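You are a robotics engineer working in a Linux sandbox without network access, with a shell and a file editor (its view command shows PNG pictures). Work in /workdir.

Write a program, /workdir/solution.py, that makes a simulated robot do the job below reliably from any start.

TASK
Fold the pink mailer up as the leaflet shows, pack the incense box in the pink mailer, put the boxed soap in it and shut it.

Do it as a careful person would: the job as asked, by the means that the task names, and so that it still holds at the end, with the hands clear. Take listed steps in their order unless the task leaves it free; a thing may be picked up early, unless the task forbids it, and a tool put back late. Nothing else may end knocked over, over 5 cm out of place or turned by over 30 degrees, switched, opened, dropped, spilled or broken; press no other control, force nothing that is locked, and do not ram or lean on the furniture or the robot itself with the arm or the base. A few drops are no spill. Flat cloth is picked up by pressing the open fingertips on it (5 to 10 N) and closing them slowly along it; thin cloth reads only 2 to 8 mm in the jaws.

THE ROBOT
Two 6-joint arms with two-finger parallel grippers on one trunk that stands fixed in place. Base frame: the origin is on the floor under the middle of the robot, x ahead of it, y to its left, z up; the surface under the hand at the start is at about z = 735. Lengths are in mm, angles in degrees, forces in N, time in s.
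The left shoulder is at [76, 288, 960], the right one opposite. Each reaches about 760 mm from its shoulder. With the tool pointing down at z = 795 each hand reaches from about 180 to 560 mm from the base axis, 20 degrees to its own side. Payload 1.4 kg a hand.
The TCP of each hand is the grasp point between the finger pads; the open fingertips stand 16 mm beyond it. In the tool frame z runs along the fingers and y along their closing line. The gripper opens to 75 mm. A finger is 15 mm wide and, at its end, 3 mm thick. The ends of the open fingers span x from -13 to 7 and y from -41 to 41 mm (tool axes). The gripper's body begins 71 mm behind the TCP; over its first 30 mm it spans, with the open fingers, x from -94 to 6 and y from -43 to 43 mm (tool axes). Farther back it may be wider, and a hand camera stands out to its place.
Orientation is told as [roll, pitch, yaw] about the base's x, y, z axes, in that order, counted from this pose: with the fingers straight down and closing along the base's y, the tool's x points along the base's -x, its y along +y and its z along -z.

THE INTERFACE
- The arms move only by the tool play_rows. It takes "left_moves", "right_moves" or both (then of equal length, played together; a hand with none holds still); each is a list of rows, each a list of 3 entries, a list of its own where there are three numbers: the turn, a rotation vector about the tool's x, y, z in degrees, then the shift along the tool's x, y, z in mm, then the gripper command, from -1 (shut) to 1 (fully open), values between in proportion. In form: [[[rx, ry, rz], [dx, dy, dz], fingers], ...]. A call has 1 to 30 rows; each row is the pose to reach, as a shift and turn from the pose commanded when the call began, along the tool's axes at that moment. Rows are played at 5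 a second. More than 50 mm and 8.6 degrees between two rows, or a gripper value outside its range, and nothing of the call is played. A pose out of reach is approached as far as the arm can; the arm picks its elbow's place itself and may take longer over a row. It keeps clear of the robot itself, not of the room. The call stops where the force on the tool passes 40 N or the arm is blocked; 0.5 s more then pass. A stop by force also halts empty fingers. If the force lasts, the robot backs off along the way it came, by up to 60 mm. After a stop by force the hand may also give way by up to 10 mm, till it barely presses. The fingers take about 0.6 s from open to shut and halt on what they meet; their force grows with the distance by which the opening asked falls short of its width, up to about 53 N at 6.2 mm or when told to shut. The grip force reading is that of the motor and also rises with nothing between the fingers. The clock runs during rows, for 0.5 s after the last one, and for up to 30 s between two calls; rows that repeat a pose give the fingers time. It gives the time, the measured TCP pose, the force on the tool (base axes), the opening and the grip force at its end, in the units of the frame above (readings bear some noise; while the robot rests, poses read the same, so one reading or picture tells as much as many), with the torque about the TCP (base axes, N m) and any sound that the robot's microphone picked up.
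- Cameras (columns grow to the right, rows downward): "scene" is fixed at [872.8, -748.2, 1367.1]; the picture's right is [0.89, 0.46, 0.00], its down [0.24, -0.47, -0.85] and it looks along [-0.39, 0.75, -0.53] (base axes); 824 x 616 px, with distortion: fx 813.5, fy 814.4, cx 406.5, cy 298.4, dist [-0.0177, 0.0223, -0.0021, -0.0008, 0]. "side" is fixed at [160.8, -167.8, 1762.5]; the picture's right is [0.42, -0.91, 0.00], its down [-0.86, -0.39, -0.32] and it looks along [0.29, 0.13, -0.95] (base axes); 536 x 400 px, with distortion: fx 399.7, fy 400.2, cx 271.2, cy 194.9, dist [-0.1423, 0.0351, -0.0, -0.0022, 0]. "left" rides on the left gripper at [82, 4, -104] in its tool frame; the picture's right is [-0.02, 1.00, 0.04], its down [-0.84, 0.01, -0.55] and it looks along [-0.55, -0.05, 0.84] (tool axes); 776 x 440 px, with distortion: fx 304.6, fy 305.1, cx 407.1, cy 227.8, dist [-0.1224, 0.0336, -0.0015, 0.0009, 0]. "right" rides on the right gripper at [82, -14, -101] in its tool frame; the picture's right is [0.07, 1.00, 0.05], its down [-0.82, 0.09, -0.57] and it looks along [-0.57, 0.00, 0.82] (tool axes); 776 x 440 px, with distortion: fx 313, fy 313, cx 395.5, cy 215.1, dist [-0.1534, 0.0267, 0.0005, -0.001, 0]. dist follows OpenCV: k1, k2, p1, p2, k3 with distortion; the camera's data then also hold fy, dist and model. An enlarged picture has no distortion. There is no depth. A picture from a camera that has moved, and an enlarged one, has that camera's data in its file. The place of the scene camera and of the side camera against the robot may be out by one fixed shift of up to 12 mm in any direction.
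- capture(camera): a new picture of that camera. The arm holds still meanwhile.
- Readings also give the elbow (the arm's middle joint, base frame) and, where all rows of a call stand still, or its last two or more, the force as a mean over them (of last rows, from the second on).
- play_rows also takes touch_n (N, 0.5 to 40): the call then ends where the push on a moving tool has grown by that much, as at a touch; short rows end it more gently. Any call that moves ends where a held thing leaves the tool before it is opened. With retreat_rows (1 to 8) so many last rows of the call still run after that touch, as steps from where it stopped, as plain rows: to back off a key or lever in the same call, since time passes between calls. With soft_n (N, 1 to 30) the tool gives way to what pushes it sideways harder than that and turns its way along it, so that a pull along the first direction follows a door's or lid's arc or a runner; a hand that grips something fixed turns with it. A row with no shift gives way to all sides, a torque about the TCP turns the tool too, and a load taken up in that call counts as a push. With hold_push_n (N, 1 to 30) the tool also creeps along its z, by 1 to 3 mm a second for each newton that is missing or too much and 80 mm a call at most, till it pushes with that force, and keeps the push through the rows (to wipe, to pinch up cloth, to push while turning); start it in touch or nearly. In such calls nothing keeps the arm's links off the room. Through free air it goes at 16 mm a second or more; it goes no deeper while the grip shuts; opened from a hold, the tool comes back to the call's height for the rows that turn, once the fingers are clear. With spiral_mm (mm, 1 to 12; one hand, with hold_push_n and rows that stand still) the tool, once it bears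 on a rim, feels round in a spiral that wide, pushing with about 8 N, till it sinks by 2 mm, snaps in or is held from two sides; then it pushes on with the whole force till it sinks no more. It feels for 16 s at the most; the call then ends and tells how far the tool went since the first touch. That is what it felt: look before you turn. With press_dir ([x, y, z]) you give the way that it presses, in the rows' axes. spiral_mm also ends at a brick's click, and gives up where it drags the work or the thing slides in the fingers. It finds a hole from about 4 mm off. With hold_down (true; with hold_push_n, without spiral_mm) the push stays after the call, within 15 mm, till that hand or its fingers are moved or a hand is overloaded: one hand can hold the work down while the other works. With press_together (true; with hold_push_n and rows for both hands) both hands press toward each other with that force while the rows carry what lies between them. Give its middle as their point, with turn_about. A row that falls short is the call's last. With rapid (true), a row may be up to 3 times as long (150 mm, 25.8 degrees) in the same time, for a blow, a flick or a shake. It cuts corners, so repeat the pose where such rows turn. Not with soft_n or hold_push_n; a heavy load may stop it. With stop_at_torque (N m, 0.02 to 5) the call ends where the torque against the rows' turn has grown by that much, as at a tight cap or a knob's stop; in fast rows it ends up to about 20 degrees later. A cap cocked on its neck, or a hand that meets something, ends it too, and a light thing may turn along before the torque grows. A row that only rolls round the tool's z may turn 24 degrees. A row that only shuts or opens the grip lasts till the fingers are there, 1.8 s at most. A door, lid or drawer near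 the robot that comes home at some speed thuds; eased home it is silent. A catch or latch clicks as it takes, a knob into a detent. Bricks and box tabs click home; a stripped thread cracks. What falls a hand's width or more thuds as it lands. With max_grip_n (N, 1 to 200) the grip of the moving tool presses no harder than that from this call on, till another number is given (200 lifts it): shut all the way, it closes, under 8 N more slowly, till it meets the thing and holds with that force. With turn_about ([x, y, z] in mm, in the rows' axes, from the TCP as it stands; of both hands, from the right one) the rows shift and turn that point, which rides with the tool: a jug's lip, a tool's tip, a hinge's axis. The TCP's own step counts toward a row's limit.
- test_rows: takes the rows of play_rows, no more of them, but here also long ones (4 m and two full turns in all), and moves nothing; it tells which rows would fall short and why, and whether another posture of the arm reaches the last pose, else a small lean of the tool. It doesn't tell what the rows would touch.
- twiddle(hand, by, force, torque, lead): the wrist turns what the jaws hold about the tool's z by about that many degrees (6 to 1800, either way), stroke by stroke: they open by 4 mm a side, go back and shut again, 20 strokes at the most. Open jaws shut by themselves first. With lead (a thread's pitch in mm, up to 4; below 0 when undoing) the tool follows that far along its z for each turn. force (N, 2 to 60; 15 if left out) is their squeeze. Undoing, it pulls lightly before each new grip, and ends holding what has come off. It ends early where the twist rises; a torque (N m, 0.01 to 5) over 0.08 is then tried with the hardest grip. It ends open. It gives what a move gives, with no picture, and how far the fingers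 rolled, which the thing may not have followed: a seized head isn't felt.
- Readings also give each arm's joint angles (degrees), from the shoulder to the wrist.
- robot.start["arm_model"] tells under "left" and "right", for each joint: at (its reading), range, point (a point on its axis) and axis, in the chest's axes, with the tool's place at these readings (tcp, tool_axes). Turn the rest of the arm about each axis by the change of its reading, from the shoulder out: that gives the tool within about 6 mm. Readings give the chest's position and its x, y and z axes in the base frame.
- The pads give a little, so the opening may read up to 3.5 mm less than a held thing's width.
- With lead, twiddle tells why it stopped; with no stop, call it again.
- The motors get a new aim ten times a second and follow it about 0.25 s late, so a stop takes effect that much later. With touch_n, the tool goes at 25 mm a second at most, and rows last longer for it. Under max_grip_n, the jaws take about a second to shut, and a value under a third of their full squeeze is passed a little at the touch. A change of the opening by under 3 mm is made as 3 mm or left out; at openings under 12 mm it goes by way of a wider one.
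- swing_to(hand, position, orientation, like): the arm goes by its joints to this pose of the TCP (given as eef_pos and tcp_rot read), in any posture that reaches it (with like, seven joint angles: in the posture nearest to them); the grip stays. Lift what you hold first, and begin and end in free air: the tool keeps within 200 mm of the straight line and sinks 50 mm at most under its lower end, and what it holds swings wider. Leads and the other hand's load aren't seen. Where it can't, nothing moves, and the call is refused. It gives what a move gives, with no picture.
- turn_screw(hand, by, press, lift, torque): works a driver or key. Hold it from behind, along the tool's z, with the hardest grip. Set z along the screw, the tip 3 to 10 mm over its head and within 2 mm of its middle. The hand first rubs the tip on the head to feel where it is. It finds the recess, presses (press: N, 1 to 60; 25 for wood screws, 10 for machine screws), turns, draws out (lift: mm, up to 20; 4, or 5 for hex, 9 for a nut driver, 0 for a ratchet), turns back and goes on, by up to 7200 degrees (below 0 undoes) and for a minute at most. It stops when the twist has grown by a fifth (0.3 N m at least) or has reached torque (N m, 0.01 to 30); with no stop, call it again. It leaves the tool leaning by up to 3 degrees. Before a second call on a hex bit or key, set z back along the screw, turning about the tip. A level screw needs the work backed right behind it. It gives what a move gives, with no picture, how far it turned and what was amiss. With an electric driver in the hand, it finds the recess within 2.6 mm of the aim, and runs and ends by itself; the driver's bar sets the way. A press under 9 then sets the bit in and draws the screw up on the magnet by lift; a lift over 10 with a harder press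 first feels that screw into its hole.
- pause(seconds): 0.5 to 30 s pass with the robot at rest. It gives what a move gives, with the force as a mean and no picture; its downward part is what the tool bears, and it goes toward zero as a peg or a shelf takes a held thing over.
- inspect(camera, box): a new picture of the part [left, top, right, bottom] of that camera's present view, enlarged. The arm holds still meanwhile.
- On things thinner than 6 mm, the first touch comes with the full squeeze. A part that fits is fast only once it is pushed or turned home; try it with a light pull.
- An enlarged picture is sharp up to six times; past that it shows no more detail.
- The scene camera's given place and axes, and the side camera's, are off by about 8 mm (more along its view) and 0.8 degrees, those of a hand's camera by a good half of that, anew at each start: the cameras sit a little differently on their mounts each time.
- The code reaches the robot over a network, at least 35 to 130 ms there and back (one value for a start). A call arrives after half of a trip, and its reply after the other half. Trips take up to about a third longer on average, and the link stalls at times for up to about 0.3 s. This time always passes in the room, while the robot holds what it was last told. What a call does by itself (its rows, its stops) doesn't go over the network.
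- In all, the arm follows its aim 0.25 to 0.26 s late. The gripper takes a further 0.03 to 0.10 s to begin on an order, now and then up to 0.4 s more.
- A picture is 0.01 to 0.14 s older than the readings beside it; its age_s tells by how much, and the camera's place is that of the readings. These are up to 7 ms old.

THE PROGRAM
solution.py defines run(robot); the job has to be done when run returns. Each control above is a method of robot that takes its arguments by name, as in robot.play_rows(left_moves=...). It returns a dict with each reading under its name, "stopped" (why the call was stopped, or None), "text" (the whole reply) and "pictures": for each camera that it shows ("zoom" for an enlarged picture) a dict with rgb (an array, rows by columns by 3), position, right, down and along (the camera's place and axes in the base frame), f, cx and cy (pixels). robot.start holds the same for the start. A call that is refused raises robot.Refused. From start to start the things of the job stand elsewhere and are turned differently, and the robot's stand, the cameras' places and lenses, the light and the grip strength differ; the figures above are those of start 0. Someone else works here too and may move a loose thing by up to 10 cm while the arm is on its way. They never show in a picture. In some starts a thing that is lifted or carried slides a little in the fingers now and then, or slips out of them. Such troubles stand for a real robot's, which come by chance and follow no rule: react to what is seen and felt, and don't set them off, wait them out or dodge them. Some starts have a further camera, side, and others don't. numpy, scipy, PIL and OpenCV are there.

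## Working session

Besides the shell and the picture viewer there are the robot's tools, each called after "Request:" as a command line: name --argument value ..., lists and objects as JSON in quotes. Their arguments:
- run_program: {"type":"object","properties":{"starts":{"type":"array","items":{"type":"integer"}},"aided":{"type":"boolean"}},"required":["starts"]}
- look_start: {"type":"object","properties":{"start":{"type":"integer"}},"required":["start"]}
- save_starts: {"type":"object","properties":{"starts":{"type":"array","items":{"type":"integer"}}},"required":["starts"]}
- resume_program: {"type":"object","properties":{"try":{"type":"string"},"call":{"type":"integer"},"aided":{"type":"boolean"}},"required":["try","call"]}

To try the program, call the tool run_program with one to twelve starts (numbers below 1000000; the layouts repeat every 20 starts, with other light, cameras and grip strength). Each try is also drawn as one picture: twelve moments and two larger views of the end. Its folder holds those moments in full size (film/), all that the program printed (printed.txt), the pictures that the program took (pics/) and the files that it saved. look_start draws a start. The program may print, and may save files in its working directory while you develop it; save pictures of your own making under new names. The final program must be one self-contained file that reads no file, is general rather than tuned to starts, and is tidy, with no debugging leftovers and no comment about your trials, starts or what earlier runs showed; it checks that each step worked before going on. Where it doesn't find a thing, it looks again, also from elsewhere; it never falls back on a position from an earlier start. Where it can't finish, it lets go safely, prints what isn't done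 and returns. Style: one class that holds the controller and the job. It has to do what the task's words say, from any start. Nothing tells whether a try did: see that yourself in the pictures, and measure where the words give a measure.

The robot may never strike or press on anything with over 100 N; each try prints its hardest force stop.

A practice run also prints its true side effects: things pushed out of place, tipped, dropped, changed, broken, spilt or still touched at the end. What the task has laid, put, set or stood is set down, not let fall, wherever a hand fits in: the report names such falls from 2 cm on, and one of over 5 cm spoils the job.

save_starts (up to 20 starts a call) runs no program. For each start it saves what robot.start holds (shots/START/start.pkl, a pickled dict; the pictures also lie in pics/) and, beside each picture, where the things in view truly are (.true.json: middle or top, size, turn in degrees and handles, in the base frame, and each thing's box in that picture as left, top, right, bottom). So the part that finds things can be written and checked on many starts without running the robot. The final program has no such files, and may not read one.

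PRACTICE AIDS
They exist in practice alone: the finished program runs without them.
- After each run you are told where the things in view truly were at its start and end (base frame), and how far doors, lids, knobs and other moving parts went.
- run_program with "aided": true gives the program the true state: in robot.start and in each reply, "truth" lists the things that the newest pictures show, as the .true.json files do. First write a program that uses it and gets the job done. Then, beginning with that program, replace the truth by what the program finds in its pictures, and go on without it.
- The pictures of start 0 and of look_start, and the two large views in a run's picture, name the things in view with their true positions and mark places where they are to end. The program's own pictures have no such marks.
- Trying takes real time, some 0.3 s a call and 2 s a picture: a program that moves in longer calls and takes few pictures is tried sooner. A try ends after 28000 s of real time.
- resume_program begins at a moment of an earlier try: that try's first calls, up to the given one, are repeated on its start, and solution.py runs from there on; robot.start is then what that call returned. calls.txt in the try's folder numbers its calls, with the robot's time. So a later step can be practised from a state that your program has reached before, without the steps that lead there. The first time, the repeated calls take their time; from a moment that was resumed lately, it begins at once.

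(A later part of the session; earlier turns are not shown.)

View /tmp/a.jpg

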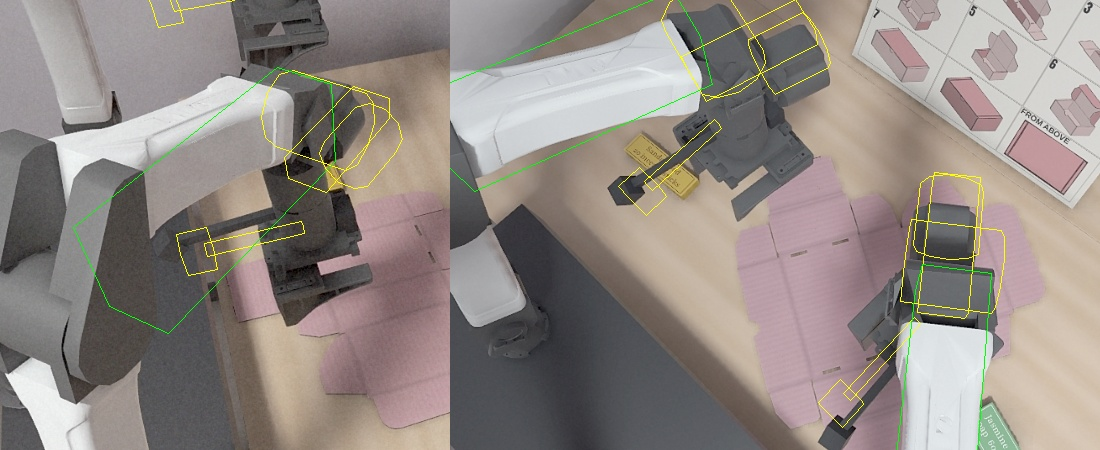

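```bash
cd /workdir && ls -la . dev && cat dev/p1_geom.py
```

```text
.:
total 80
drwxr-xr-x  7 agent agent  4096 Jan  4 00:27 .
drwxr-xr-x 22 root  root   4096 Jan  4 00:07 ..
drwxr-xr-x  2 agent agent  4096 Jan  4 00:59 dev
drwxr-xr-x  2 agent agent  4096 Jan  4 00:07 pics
drwxr-xr-x 12 agent agent  4096 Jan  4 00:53 runs
drwxr-xr-x 22 agent agent  4096 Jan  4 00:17 shots
-rw-r--r--  1 agent agent 48701 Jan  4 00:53 solution.py
drwxr-xr-x  3 agent agent  4096 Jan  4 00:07 start0

dev:
total 96
drwxr-xr-x 2 agent agent  4096 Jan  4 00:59 .
drwxr-xr-x 7 agent agent  4096 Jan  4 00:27 ..
-rw-r--r-- 1 agent agent  1388 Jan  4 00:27 base0.py
-rw-r--r-- 1 agent agent   512 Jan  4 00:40 build.py
-rw-r--r-- 1 agent agent  2279 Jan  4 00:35 cal0.py
-rw-r--r-- 1 agent agent  2195 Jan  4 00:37 cal1.py
-rw-r--r-- 1 agent agent  1469 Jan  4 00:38 cal2.py
-rw-r--r-- 1 agent agent   530 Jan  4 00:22 cam.py
-rw-r--r-- 1 agent agent  2106 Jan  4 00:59 dry.py
-rw-r--r-- 1 agent agent  1016 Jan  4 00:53 e.py
-rw-r--r-- 1 agent agent  3921 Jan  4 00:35 fit0.py
-rw-r--r-- 1 agent agent  3956 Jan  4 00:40 harness.py
-rw-r--r-- 1 agent agent   383 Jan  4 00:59 lib.py
-rw-r--r-- 1 agent agent  5828 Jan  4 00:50 p1_geom.py
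-rw-r--r-- 1 agent agent  6322 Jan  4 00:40 p2_vision.py
-rw-r--r-- 1 agent agent 14997 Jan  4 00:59 p3_ctrl.py
-rw-r--r-- 1 agent agent  1786 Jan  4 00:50 p4_job.py
-rw-r--r-- 1 agent agent  2498 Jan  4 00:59 shapes.py
-rw-r--r-- 1 agent agent  1042 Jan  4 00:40 show.py
"""Folds the pink mailer, packs the incense box and the soap, and shuts the lid.

Lengths are in mm, angles in degrees. The table frame is the base frame, levelled, with z = 0
on the table top. The mailer's frame has its origin under the middle of its floor, u to its
right and v towards the lid. A hand's pose is a 4 x 4 matrix at the ends of its fingers.
"""
from types import SimpleNamespace

import cv2
import numpy as np
from scipy.ndimage import gaussian_filter1d
from scipy.spatial.transform import Rotation

HANDS = ("left", "right")
SIDE = {"left": -1, "right": 1}
OTHER = {"left": "right", "right": "left"}


# ---------------------------------------------------------------- rigid motions

def turn(vector):
    """The rotation matrix of a rotation vector."""
    return cv2.Rodrigues(np.radians(np.asarray(vector, float)))[0]


def turn_vector(matrix):
    return Rotation.from_matrix(matrix[:3, :3]).as_rotvec(degrees=True)


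def frame(position=(0, 0, 0), axes=np.eye(3)):
    pose = np.eye(4)
    pose[:3, :3], pose[:3, 3] = axes, position
    return pose


def about(point, vector):
    """The motion that turns by a rotation vector about a point."""
    axes = turn(vector)
    return frame(point - axes @ point, axes)


def on_table(x, y, yaw):
    return frame((x, y, 0), turn((0, 0, yaw)))


def heading(pose):
    return np.degrees(np.arctan2(pose[1, 0], pose[0, 0]))


def inverse(pose):
    return frame(-pose[:3, 3] @ pose[:3, :3], pose[:3, :3].T)


def carry(pose, points):
    return np.asarray(points, float) @ pose[:3, :3].T + pose[:3, 3]


def difference(goal, pose):
    """The shift and the turn that lead from pose to goal."""
    return np.r_[goal[:3, 3] - pose[:3, 3], turn_vector(goal[:3, :3] @ pose[:3, :3].T)]


def nudged(pose, step):
    return frame(pose[:3, 3] + step[:3], turn(step[3:]) @ pose[:3, :3])


def sin(angle):
    return np.sin(np.radians(angle))


def cos(angle):
    return np.cos(np.radians(angle))


def wrapped(angle, period=360):
    return (angle + period / 2) % period - period / 2


def solve(residuals, start, spread, scale, rounds=3, centre=None):
    """Robust Gauss-Newton fit, with a prior of the given spread round centre."""
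    x = np.array(start, float)
    centre = x.copy() if centre is None else centre
    prior = np.asarray(spread, float) ** -2.0
    for _ in range(rounds):
        r = residuals(x)
        slope = np.array([(residuals(x + 0.01 * e) - r) / 0.01 for e in np.eye(len(x))]).T
        step = np.zeros(len(x))
        for width in (4, 2, 1, 1):
            weighted = slope.T / (1 + ((r + slope @ step) / (scale * width)) ** 2)
            step = -np.linalg.solve(weighted @ slope + np.diag(prior),
                                    weighted @ r + prior * (x - centre))
        x += step
    return x


# ---------------------------------------------------------------- the arms

JOINTS = [0, 1, 3, 4, 5, 6]
DOWN = np.diag([-1.0, 1.0, -1.0])
FINGER_END = frame((0, 0, 14.5))
OPENING = 75.0
FRICTION_LAG = np.array([0.19, 0.35, 0.25, 0.25, 0.25, 0.23])
STIFFNESS = np.radians([80.0, 80.0, 80.0, 10.0, 10.0, 10.0])
GIVE = np.array([0.1, 0.08, 0.05, 0.3, 0.3, 0.3])


def chain(model, angles):
    """The TCP's pose in the chest's frame, with each joint's axis and a point on it."""
    axes, shift = np.eye(3), np.zeros(3)
    directions, points = np.empty((6, 3)), np.empty((6, 3))
    for j in range(6):
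        directions[j], points[j] = axes @ model.axis[j], axes @ model.point[j] + shift
        axes = axes @ turn(model.axis[j] * (angles[j] - model.at[j]))
        shift = points[j] - axes @ model.point[j]
    return frame(shift, axes) @ model.tool, directions, points


def jacobian(point, directions, points):
    """Shift of a point and turn of the tool for each degree of each joint."""
    return np.r_[np.radians(np.cross(directions, point - points)).T, directions.T]


def weight_torques(tool, directions, points):
    """A rough figure of the torque (N m) that the arm's own weight puts on each joint."""
    centres = np.array([points[0], (points[1] + points[2]) / 2, (points[2] + points[3]) / 2,
                        points[4], points[5], carry(tool, (-44, 0, -90))])
    weights = 9.81e-3 * np.array([0, 1.3, 1.0, 0.45, 0.35, 0.7])[:, None]
    moment = (np.cumsum((weights * centres)[::-1], 0) - np.cumsum(weights[::-1], 0) * points[::-1])[::-1]
    return directions[:, 1] * moment[:, 0] - directions[:, 0] * moment[:, 1]


# ---------------------------------------------------------------- the mailer

CARD = 1.6
BLANK_EDGES = [
    [(12, -121.7), (90, -121.7)],
    [(92, -120), (120, -118), (145.3, -104.3), (145.3, -66)],
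    [(147, -60.7), (156, -60.7)],
    [(158, -56.8), (224.5, -53.5), (224.5, -43)],
    [(224.5, -19), (224.5, 19)],
    [(224.5, 43), (224.5, 53.5), (158, 56.8)],
    [(156, 60.7), (147, 60.7)],
    [(145.3, 66), (145.3, 104.3), (120, 118), (92, 120)],
    [(90, 125.6), (100, 130), (113, 140.7), (126, 156), (136.1, 173), (136.1, 211), (83, 229.8)],
    [(77.6, 238), (77.6, 271), (75, 281), (67, 290), (56, 292.7), (0, 292.7)],
]
SLOT_EDGES = [[(84.9, v), (84.9, v + 24.5), (89.3, v + 24.5), (89.3, v), (84.9, v)] for v in (-43.5, 19)]


def edge_points(lines, gap=3.0):
    """Points along the right half's edges and their mirror images, with outward normals."""
    points, normals = [], []
    for line in lines:
        for a, b in zip(np.array(line[:-1], float), np.array(line[1:], float)):
            length = np.linalg.norm(b - a)
            count = max(1, int(length / gap))
            for t in (np.arange(count) + 0.5) / count:
                points.append([*(a + t * (b - a)), CARD])
                normals.append([(b[1] - a[1]) / length, (a[0] - b[0]) / length, 0])
    flip = np.array([-1, 1, 1])
    return np.r_[points, points * flip], np.r_[normals, normals * flip]
```

```bash
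cd /workdir && cat dev/p2_vision.py dev/p3_ctrl.py
```

```text
# ---------------------------------------------------------------- pictures

def told_pose(picture):
    """The camera's pose in the base frame, as the picture tells it."""
    u, _, v = np.linalg.svd(np.array([picture["right"], picture["down"], picture["along"]]).T)
    return frame(picture["position"], u @ v)


def project(picture, camera, points):
    """Pixels of points; what is behind or far beside the camera lands outside the picture."""
    local = (np.asarray(points, float) - camera[:3, 3]) @ camera[:3, :3]
    depth = np.maximum(local[..., 2], 1e-3)
    x, y = local[..., 0] / depth, local[..., 1] / depth
    k1, k2, p1, p2, k3 = picture.get("dist", np.zeros(5))
    r = np.minimum(x * x + y * y, 4.0)
    x, y = np.clip(x, -9, 9), np.clip(y, -9, 9)
    x, y = x * k + 2 * p1 * x * y + p2 * (r + 2 * x * x), y * k + p1 * (r + 2 * y * y) + 2 * p2 * x * y
    return np.stack([picture["f"] * x + picture["cx"], picture.get("fy", picture["f"]) * y + picture["cy"]], -1)


def in_view(picture, pixels, margin=3):
    height, width = picture["rgb"].shape[:2]
    return np.all((pixels > margin) & (pixels < [width - 1 - margin, height - 1 - margin]), -1)


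def sample(image, pixels):
    """Image values on a two-dimensional array of pixels."""
    return cv2.remap(image, pixels.astype(np.float32), None, cv2.INTER_LINEAR, borderMode=cv2.BORDER_REPLICATE)


def smoothed(picture, blur=0.6):
    return cv2.GaussianBlur(picture["rgb"].astype(np.float32), (0, 0), blur)


PINK = np.array([0.35, -1.0, 0.65], np.float32)


def plan_view(picture, camera, height, cell):
    """The picture laid on a level plane: its colours, where it is seen, and the plane's points."""
    x, y = np.meshgrid(np.arange(80, 860, cell), np.arange(-620, 620, cell), indexing="ij")
    points = np.stack([x, y, np.full(x.shape, height)], -1)
    pixels = project(picture, camera, points)
    return sample(smoothed(picture, 0.8), pixels), in_view(picture, pixels), points


def search_blank(picture, camera, cell=4.0):
    """The best place of the flat blank's outline in a picture: a score and a pose."""
    colours, seen, points = plan_view(picture, camera, CARD, cell)
    pink = cv2.GaussianBlur(np.log(colours + 12) @ PINK, (0, 0), 1.0)
    slope = np.stack(np.gradient(pink), -1)
    slope *= seen[..., None] / (np.linalg.norm(slope, axis=-1, keepdims=True) + 0.012)
    spectrum = np.fft.rfft2(cv2.GaussianBlur(slope, (0, 0), 1.0), axes=(0, 1))
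    outline, normals = edge_points(BLANK_EDGES)
    best = (-1.0, None)
    for yaw in range(-180, 180, 3):
        axes = turn((0, 0, yaw))
        cells = np.round(outline @ axes.T / cell).astype(int)
        stencil = np.zeros_like(slope)
        np.add.at(stencil, (cells[:, 0], cells[:, 1]), -(normals @ axes.T)[:, :2] / len(outline))
        match = np.fft.irfft2((spectrum * np.fft.rfft2(stencil, axes=(0, 1)).conj()).sum(-1), pink.shape)
        if match.max() > best[0]:
            x, y, _ = points.reshape(-1, 3)[match.argmax()]
            best = (match.max(), on_table(x, y, yaw))
    return best


def across_edges(picture, camera, points, normals, tangents):
    """Pixels of edge points and the outward direction across each edge in the picture."""
    pixels = project(picture, camera, points)
    across = (project(picture, camera, points + tangents) - pixels)[:, ::-1] * [1, -1]
    across /= np.linalg.norm(across, axis=1, keepdims=True) + 1e-9
    outward = np.sum(across * (project(picture, camera, points + normals) - pixels), 1)
    return pixels, across * np.sign(outward)[:, None]


def peaks(strength, steps):
    """For each row, the place and height of its highest inner peak (height 0 if it has none)."""
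    k = np.argmax(strength[:, 4:-4], 1) + 4
    before, top, after = (strength[np.arange(len(k)), k + d] for d in (-1, 0, 1))
    place = steps[k] + 0.5 * np.clip(0.5 * (before - after) / (before - 2 * top + after - 1e-9), -1, 1)
    return place, top * ((top >= before) & (top >= after))


def fit_flat_blank(picture, camera, reaches=(40, 40, 25, 15, 8, 5, 3, 3)):
    """Refines a camera's pose in the flat blank's frame; also counts the edge points that agree."""
    colours = smoothed(picture)
    pink, light = colours @ PINK, colours.sum(2)
    for reach in reaches:
        points, normals = edge_points(BLANK_EDGES + (SLOT_EDGES if reach < 5 else []))
        pixels, across = across_edges(picture, camera, points, normals, np.cross((0, 0, 1), normals))
        steps = np.arange(-reach - 2, reach + 2.1, 0.5)
        profile = sample(pink, pixels[:, None] + across[:, None] * steps[:, None])
        place, height = peaks(-2 * gaussian_filter1d(profile, 1.5, axis=1, order=1), steps)
        found = pixels + across * place[:, None]
        inside, outside = sample(light, np.array([found - 2 * across, found + 6 * across]))
        good = in_view(picture, pixels) & (height > 0.007 * inside) & (outside > 0.65 * inside)
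        if good.sum() < 40:
            return camera, 0

        def misses(step):
            return np.sum((project(picture, nudged(camera, step), points[good]) - found[good]) * across[good], 1)

        step = solve(misses, np.zeros(6), [20, 20, 20, 5, 5, 5], reach / 6, rounds=2)
        agreeing = int(np.sum(np.abs(misses(step)) < 0.7))
        camera = nudged(camera, step)
    return camera, agreeing


APEXES = np.array([[3.0, -38.8, 15.0], [3.0, 38.8, 15.0]])


def find_apex(light, guess):
    """The pixel of a dark fingertip's end near a guess, or None."""
    zoom, half = 4, 32
    patch = cv2.resize(cv2.getRectSubPix(light, (2 * half, 2 * half), tuple(map(float, guess))),
                       None, fx=zoom, fy=zoom, interpolation=cv2.INTER_CUBIC)
    dark, level = np.percentile(patch[-8 * zoom:], 6), np.percentile(patch, 60)
    for _ in range(2):
        _, labels = cv2.connectedComponents((patch < (dark + level) / 2).astype(np.uint8))
        foot = labels[-1][labels[-1] > 0]
        if not len(foot):
            return None
        rows, columns = np.nonzero(labels == np.bincount(foot).argmax())
        top, middle = rows.min(), columns[rows < rows.min() + 3 * zoom].mean()
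        if top < 4 * zoom:
            return None
        level = patch[top - 3 * zoom, int(middle)]
    return guess + np.array([middle + 0.5, top]) / zoom - half


# ---------------------------------------------------------------- the job

def hand_pose(position, yaw=0.0, lean=(0.0, 0.0)):
    """Fingers down at a position, the gripper's nose towards yaw, its body leaning by (x, y)."""
    return frame(position, turn((-lean[1], lean[0], 0)) @ turn((0, 0, yaw)) @ DOWN)


def stop(pose, opening=None, push=(0, 0, 0)):
    """A point of a hand's way: its pose, its opening and the force that it is to press with."""
    return SimpleNamespace(pose=pose, opening=opening, push=np.array(push, float))


class Packer:
    """Controls the two arms and does the job."""

    def __init__(self, robot):
        self.robot = robot
        self.reading = robot.start
        self.chest = frame(robot.start["chest position"])
        self.levelling = np.array([0.0, -0.75, 0.0])
        self.arms = {hand: self.new_arm(hand) for hand in HANDS}
        self.fixed = {name: frame((0, 0, -735)) @ told_pose(picture)
                      for name, picture in robot.start["pictures"].items() if name not in HANDS}
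        self.lenses = dict(robot.start["pictures"])
        self.mailer = None
        for hand in HANDS:
            self.adopt_reading(hand)

    # ------------------------------------------------------------ where the arms are

    def new_arm(self, hand):
        told = self.reading["arm_model"][hand]
        model = SimpleNamespace(tool=frame(told["tcp"], Rotation.from_matrix(np.transpose(told["tool_axes"])).as_matrix()),
                                **{key: np.array(told[key], float)[JOINTS] for key in ("at", "range", "point", "axis")})
        camera = inverse(self.read_tcp(hand) @ FINGER_END) @ told_pose(self.reading["pictures"][hand])
        return SimpleNamespace(model=model, camera=camera, offsets=np.zeros(6), give=GIVE, trim=np.zeros(6),
                               way=np.zeros(6), opening=OPENING, push=np.zeros(3))

    def read_tcp(self, hand):
        axes = Rotation.from_euler("xyz", self.reading[hand + "_tcp_rot"], degrees=True).as_matrix()
        return frame(self.reading[hand + "_eef_pos"], axes @ DOWN)

    def read_angles(self, hand):
        """The joints' angles, sharpened by the finer position reading, less the first joint's play."""
        arm = self.arms[hand]
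        angles = np.array(self.reading[hand + "_joint angles"])[JOINTS]
        tool, directions, points = chain(arm.model, angles)
        miss = difference(inverse(self.chest) @ self.read_tcp(hand), tool)[:3]
        angles += np.linalg.lstsq(jacobian(tool[:3, 3], directions, points)[:3], miss, rcond=None)[0]
        angles[0] -= 0.13 * arm.way[0]
        return angles

    def true_chain(self, hand, angles):
        """The hand's true pose in the table frame at these angles, and its Jacobian."""
        arm = self.arms[hand]
        sag = arm.give * weight_torques(*chain(arm.model, angles))
        tool, directions, points = chain(arm.model, angles + arm.offsets + sag)
        level = (frame((0, 0, self.levelling[2] - 735)) @ about(np.array([400, 0, 735]), [*self.levelling[:2], 0])
                 @ self.chest)
        pose = level @ tool @ FINGER_END
        return pose, jacobian(pose[:3, 3], directions @ level[:3, :3].T, carry(level, points))

    def where(self, hand):
        return self.true_chain(hand, self.read_angles(hand))[0]

    def angles_for(self, hand, pose, angles):
        """Joint angles for a pose; at a joint's end the hand's turn gives way before its place."""
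        low, high = self.arms[hand].model.range.T + [[2, 2, 16, 3, 3, 2], [-2, -2, -2, -3, -3, -2]]
        weights = np.array([1, 1, 1, 0.4, 0.4, 0.4])
        angles = np.clip(angles, low, high)
        for _ in range(25):
            reached, slope = self.true_chain(hand, angles)
            miss, free = difference(pose, reached) * weights, np.ones(6)
            for _ in range(3):
                usable = slope * weights[:, None] * free
                step = np.linalg.solve(usable.T @ usable + 1e-3 * np.eye(6), usable.T @ miss)
                free[((angles <= low) & (step < 0)) | ((angles >= high) & (step > 0))] = 0
            angles = np.clip(angles + step / max(1, np.abs(step).max() / 10), low, high)
            if np.abs(step).max() < 0.05:
                break
        return angles, slope

    def adopt_reading(self, hand):
        """Takes the hand's present pose for its command, as the robot does after a stop."""
        arm = self.arms[hand]
        arm.command, arm.angles, arm.goal = self.read_tcp(hand), self.read_angles(hand), self.where(hand)
        arm.push = np.zeros(3)

    # ------------------------------------------------------------ moving

    def command_for(self, hand, point):
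        """The TCP command that brings the soft, sticky arm to a point of its way."""
        arm = self.arms[hand]
        angles, slope = self.angles_for(hand, point.pose, arm.angles)
        arm.way = np.clip(arm.way + (angles - arm.angles) / 0.1, -1, 1)
        arm.angles, arm.goal, arm.opening, arm.push = angles, point.pose, point.opening, point.push
        strain = np.degrees(point.push @ slope[:3]) / 1000 / STIFFNESS
        lag = FRICTION_LAG + [0.13, 0, 0, 0, 0, 0]
        arm.aim = np.clip(angles + arm.trim + lag * arm.way + strain, *(arm.model.range.T + [[0.5], [-0.5]]))
        return self.chest @ chain(arm.model, arm.aim)[0]

    def move(self, speed=30.0, **ways):
        """Takes the hands through their stops together, at most speed mm a row."""
        ways = {hand: way if isinstance(way, list) else [way] for hand, way in ways.items()}
        commands = {hand: [] for hand in ways}
        for k in range(max(map(len, ways.values()))):
            legs = {}
            for hand, way in ways.items():
                arm, end = self.arms[hand], way[min(k, len(way) - 1)]
                legs[hand] = (stop(arm.goal, arm.opening, arm.push), end, difference(end.pose, arm.goal))
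            count = 1 + int(max(max(np.linalg.norm(step[:3]) / speed, np.linalg.norm(step[3:]) / min(7, speed),
                                    np.linalg.norm(end.push - begin.push) / 3) for begin, end, step in legs.values()))
            for hand, (begin, end, step) in legs.items():
                opening = begin.opening if end.opening is None else end.opening
                for t in np.arange(1, count + 1) / count:
                    point = stop(nudged(begin.pose, t * step), begin.opening + t * (opening - begin.opening),
                                 begin.push + t * (end.push - begin.push))
                    commands[hand].append((self.command_for(hand, point), point.opening))
        return self.play(commands)

    def play(self, commands):
        """Plays TCP commands as rows. False if the robot stopped on the way."""
        queue, last = [], {hand: self.arms[hand].command for hand in commands}
        for entries in zip(*commands.values()):
            steps = {hand: difference(pose, last[hand]) for hand, (pose, _) in zip(commands, entries)}
            count = 1 + int(max(max(np.linalg.norm(s[:3]) / 48, np.linalg.norm(s[3:]) / 8) for s in steps.values()))
            for t in np.arange(1, count + 1) / count:
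                queue.append({hand: (nudged(last[hand], t * steps[hand]), opening)
                              for hand, (_, opening) in zip(commands, entries)})
            last = {hand: pose for hand, (pose, _) in queue[-1].items()}
        for first in range(0, len(queue), 20):
            rows = {hand + "_moves": [] for hand in commands}
            for hand in commands:
                back = inverse(self.arms[hand].command)
                for entry in queue[first:first + 20]:
                    self.arms[hand].command, opening = entry[hand]
                    step = back @ self.arms[hand].command
                    rows[hand + "_moves"].append([turn_vector(step).tolist(), step[:3, 3].tolist(),
                                                  float(np.clip(2 * opening / OPENING - 1, -1, 1))])
            self.reading = self.robot.play_rows(**rows)
            if self.reading["stopped"] or any("out of reach" in key for key in self.reading):
                for hand in commands:
                    self.adopt_reading(hand)
                    self.anchor(hand)
                return False
        return True

    def go(self, hand, way, speed=30.0):
        return self.move(speed, **{hand: way})

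    def settle(self, *hands, within=0.6, rounds=4):
        """Trims the commands of hands that are in free air till they stand at their goals."""
        for _ in range(rounds):
            ways = {}
            for hand in hands:
                arm = self.arms[hand]
                if np.linalg.norm(difference(arm.goal, self.where(hand))[:3]) > within:
                    short = np.clip(arm.angles - self.read_angles(hand), -2.5, 2.5)
                    short[np.abs(short) < 0.04] = 0
                    arm.trim = np.clip(arm.trim + 0.9 * short, -4, 4)
                    arm.way = np.where(short, np.sign(short), arm.way)
                    ways[hand] = [stop(arm.goal)] * 2
            if not ways:
                break
            self.move(**ways)

    def parking(self, hand):
        return hand_pose((300, -SIDE[hand] * 330, 200))

    def anchor(self, hand):
        """Gives the present command anew as an absolute pose, so that it is known exactly."""
        command = self.arms[hand].command
        angles = Rotation.from_matrix(command[:3, :3] @ DOWN).as_euler("xyz", degrees=True)
        self.reading = self.robot.swing_to(hand=hand, position=command[:3, 3].tolist(), orientation=angles.tolist())

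    def park(self, *hands):
        self.move(45, **{hand: stop(self.parking(hand)) for hand in hands})

    # ------------------------------------------------------------ calibration on the flat blank

    def capture(self, camera):
        return self.robot.capture(camera=camera)["pictures"][camera]

    def camera_pose(self, camera):
        return self.where(camera) @ self.arms[camera].camera if camera in HANDS else self.fixed[camera]

    def zoom(self, camera, points):
        """An enlarged picture of some points from a fixed camera, and the turn of its view."""
        lens = self.lenses[camera]
        size = np.array(lens["rgb"].shape[1::-1])
        pixels = project(lens, self.fixed[camera], points)
        half = size * np.clip(np.max(np.ptp(pixels, axis=0) / size), 0.17, 0.98) / 2
        middle = np.clip((pixels.min(0) + pixels.max(0)) / 2, half, size - half)
        box = [int(v) for v in np.r_[middle - half, middle + half]]
        picture = self.robot.inspect(camera=camera, box=box)["pictures"]["zoom"]
        return picture, self.fixed[camera] @ inverse(told_pose(lens)) @ told_pose(picture)

    def find_blank(self):
        """The flat blank's rough place, from every camera that shows it."""
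        found = []
        for camera, picture in self.lenses.items():
            pose = self.camera_pose(camera)
            score, place = search_blank(picture, pose)
            found.append((score, place))
        self.mailer = max(found, key=lambda f: f[0])[1]

    def blank_view(self, hand):
        """The hand camera's pose in the blank's frame, with the joint angles and the picture."""
        picture, camera = self.capture(hand), self.camera_pose(hand)
        seen, agreeing = fit_flat_blank(picture, inverse(self.mailer) @ camera)
        if agreeing < 200:
            seen, agreeing = max((seen, agreeing), fit_flat_blank(picture, inverse(search_blank(picture, camera)[1]) @ camera),
                                 key=lambda fit: fit[1])
        return SimpleNamespace(hand=hand, angles=self.read_angles(hand), camera=seen, good=agreeing > 130, picture=picture,
                               agreeing=agreeing)

    def calibrate(self):
        """Finds the joints' errors, the cameras' places and the table from views of the flat blank."""
        views, apexes = [], {}
        x, y = np.clip(self.mailer[:2, 3], (330, -50), (370, 50))
        for hand in HANDS:
            s = SIDE[hand]
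            for dx, out, z, yaw, lean in [(-20, 70, 150, 0, (0, 0)), (20, 120, 70, -40, (-15, 0)),
                                          (-70, 20, 60, -10, (0, 30)), (40, -20, 70, 30, (-25, 20)),
                                          (0, 60, 60, 60, (5, 0)), (30, 150, 80, 100, (0, 25)),
                                          (-60, 90, 60, 50, (-25, 0))]:
                self.go(hand, stop(hand_pose((x + dx, y - s * out, z), s * yaw, (lean[0], -s * lean[1]))), 45)
                self.settle(hand, within=0, rounds=1)
                views.append(self.blank_view(hand))
            self.go(hand, [stop(frame((0, 0, 80)) @ self.arms[hand].goal), stop(self.parking(hand))], 45)
            light = np.mean([view.picture["rgb"].sum(2) for view in views if view.hand == hand], 0).astype(np.float32)
            guesses = project(self.lenses[hand], FINGER_END @ self.arms[hand].camera, APEXES)
            apexes[hand] = [find_apex(light, guess) for guess in guesses]
        self.note("views", [view.agreeing for view in views], apexes)
        self.fit_arms([view for view in views if view.good], apexes)
        outline = carry(self.mailer, edge_points(BLANK_EDGES, 20)[0] * 1.2)
        for camera, pose in self.fixed.items():
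            picture, view = self.zoom(camera, outline)
            seen, agreeing = fit_flat_blank(picture, inverse(search_blank(picture, view)[1]) @ view, (15, 8, 5, 3, 3))
            self.fixed[camera] = self.mailer @ seen @ inverse(view) @ pose
            self.note(camera, agreeing, difference(self.fixed[camera], pose))

    def fit_arms(self, views, apexes):
        cameras = {hand: self.arms[hand].camera for hand in HANDS}

        def misses(x):
            self.levelling, self.mailer = x[:3], on_table(*x[3:6])
            result = []
            for hand, part in zip(HANDS, x[6:].reshape(2, 18)):
                arm = self.arms[hand]
                arm.offsets, arm.give, arm.camera = part[:6], part[6:12], nudged(cameras[hand], part[12:])
                pixels = project(self.lenses[hand], FINGER_END @ arm.camera, APEXES)
                result += [(pixel - apex) / 0.4 for pixel, apex in zip(pixels, apexes[hand]) if apex is not None]
            for view in views:
                seen = self.mailer @ view.camera @ inverse(self.arms[view.hand].camera)
                result.append(difference(seen, self.true_chain(view.hand, view.angles)[0]) / np.repeat([0.45, 0.12], 3))
            return np.concatenate(result)

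        start = np.r_[self.levelling, self.mailer[:2, 3], heading(self.mailer), np.tile(np.r_[[0] * 6, GIVE, [0] * 6], 2)]
        spread = np.r_[0.3, 0.5, 10, 50, 50, 10,
                       np.tile(np.repeat([0.7, 2.0, 0.06, 0.25, 3.5, 0.5], 3), 2)]
        best = solve(misses, start, spread, 30.0, rounds=2)
        best = solve(misses, best, spread, 2.5, rounds=2, centre=start)
        self.note("calibration", np.sqrt(np.mean(misses(best) ** 2)), best.round(2).tolist())
```

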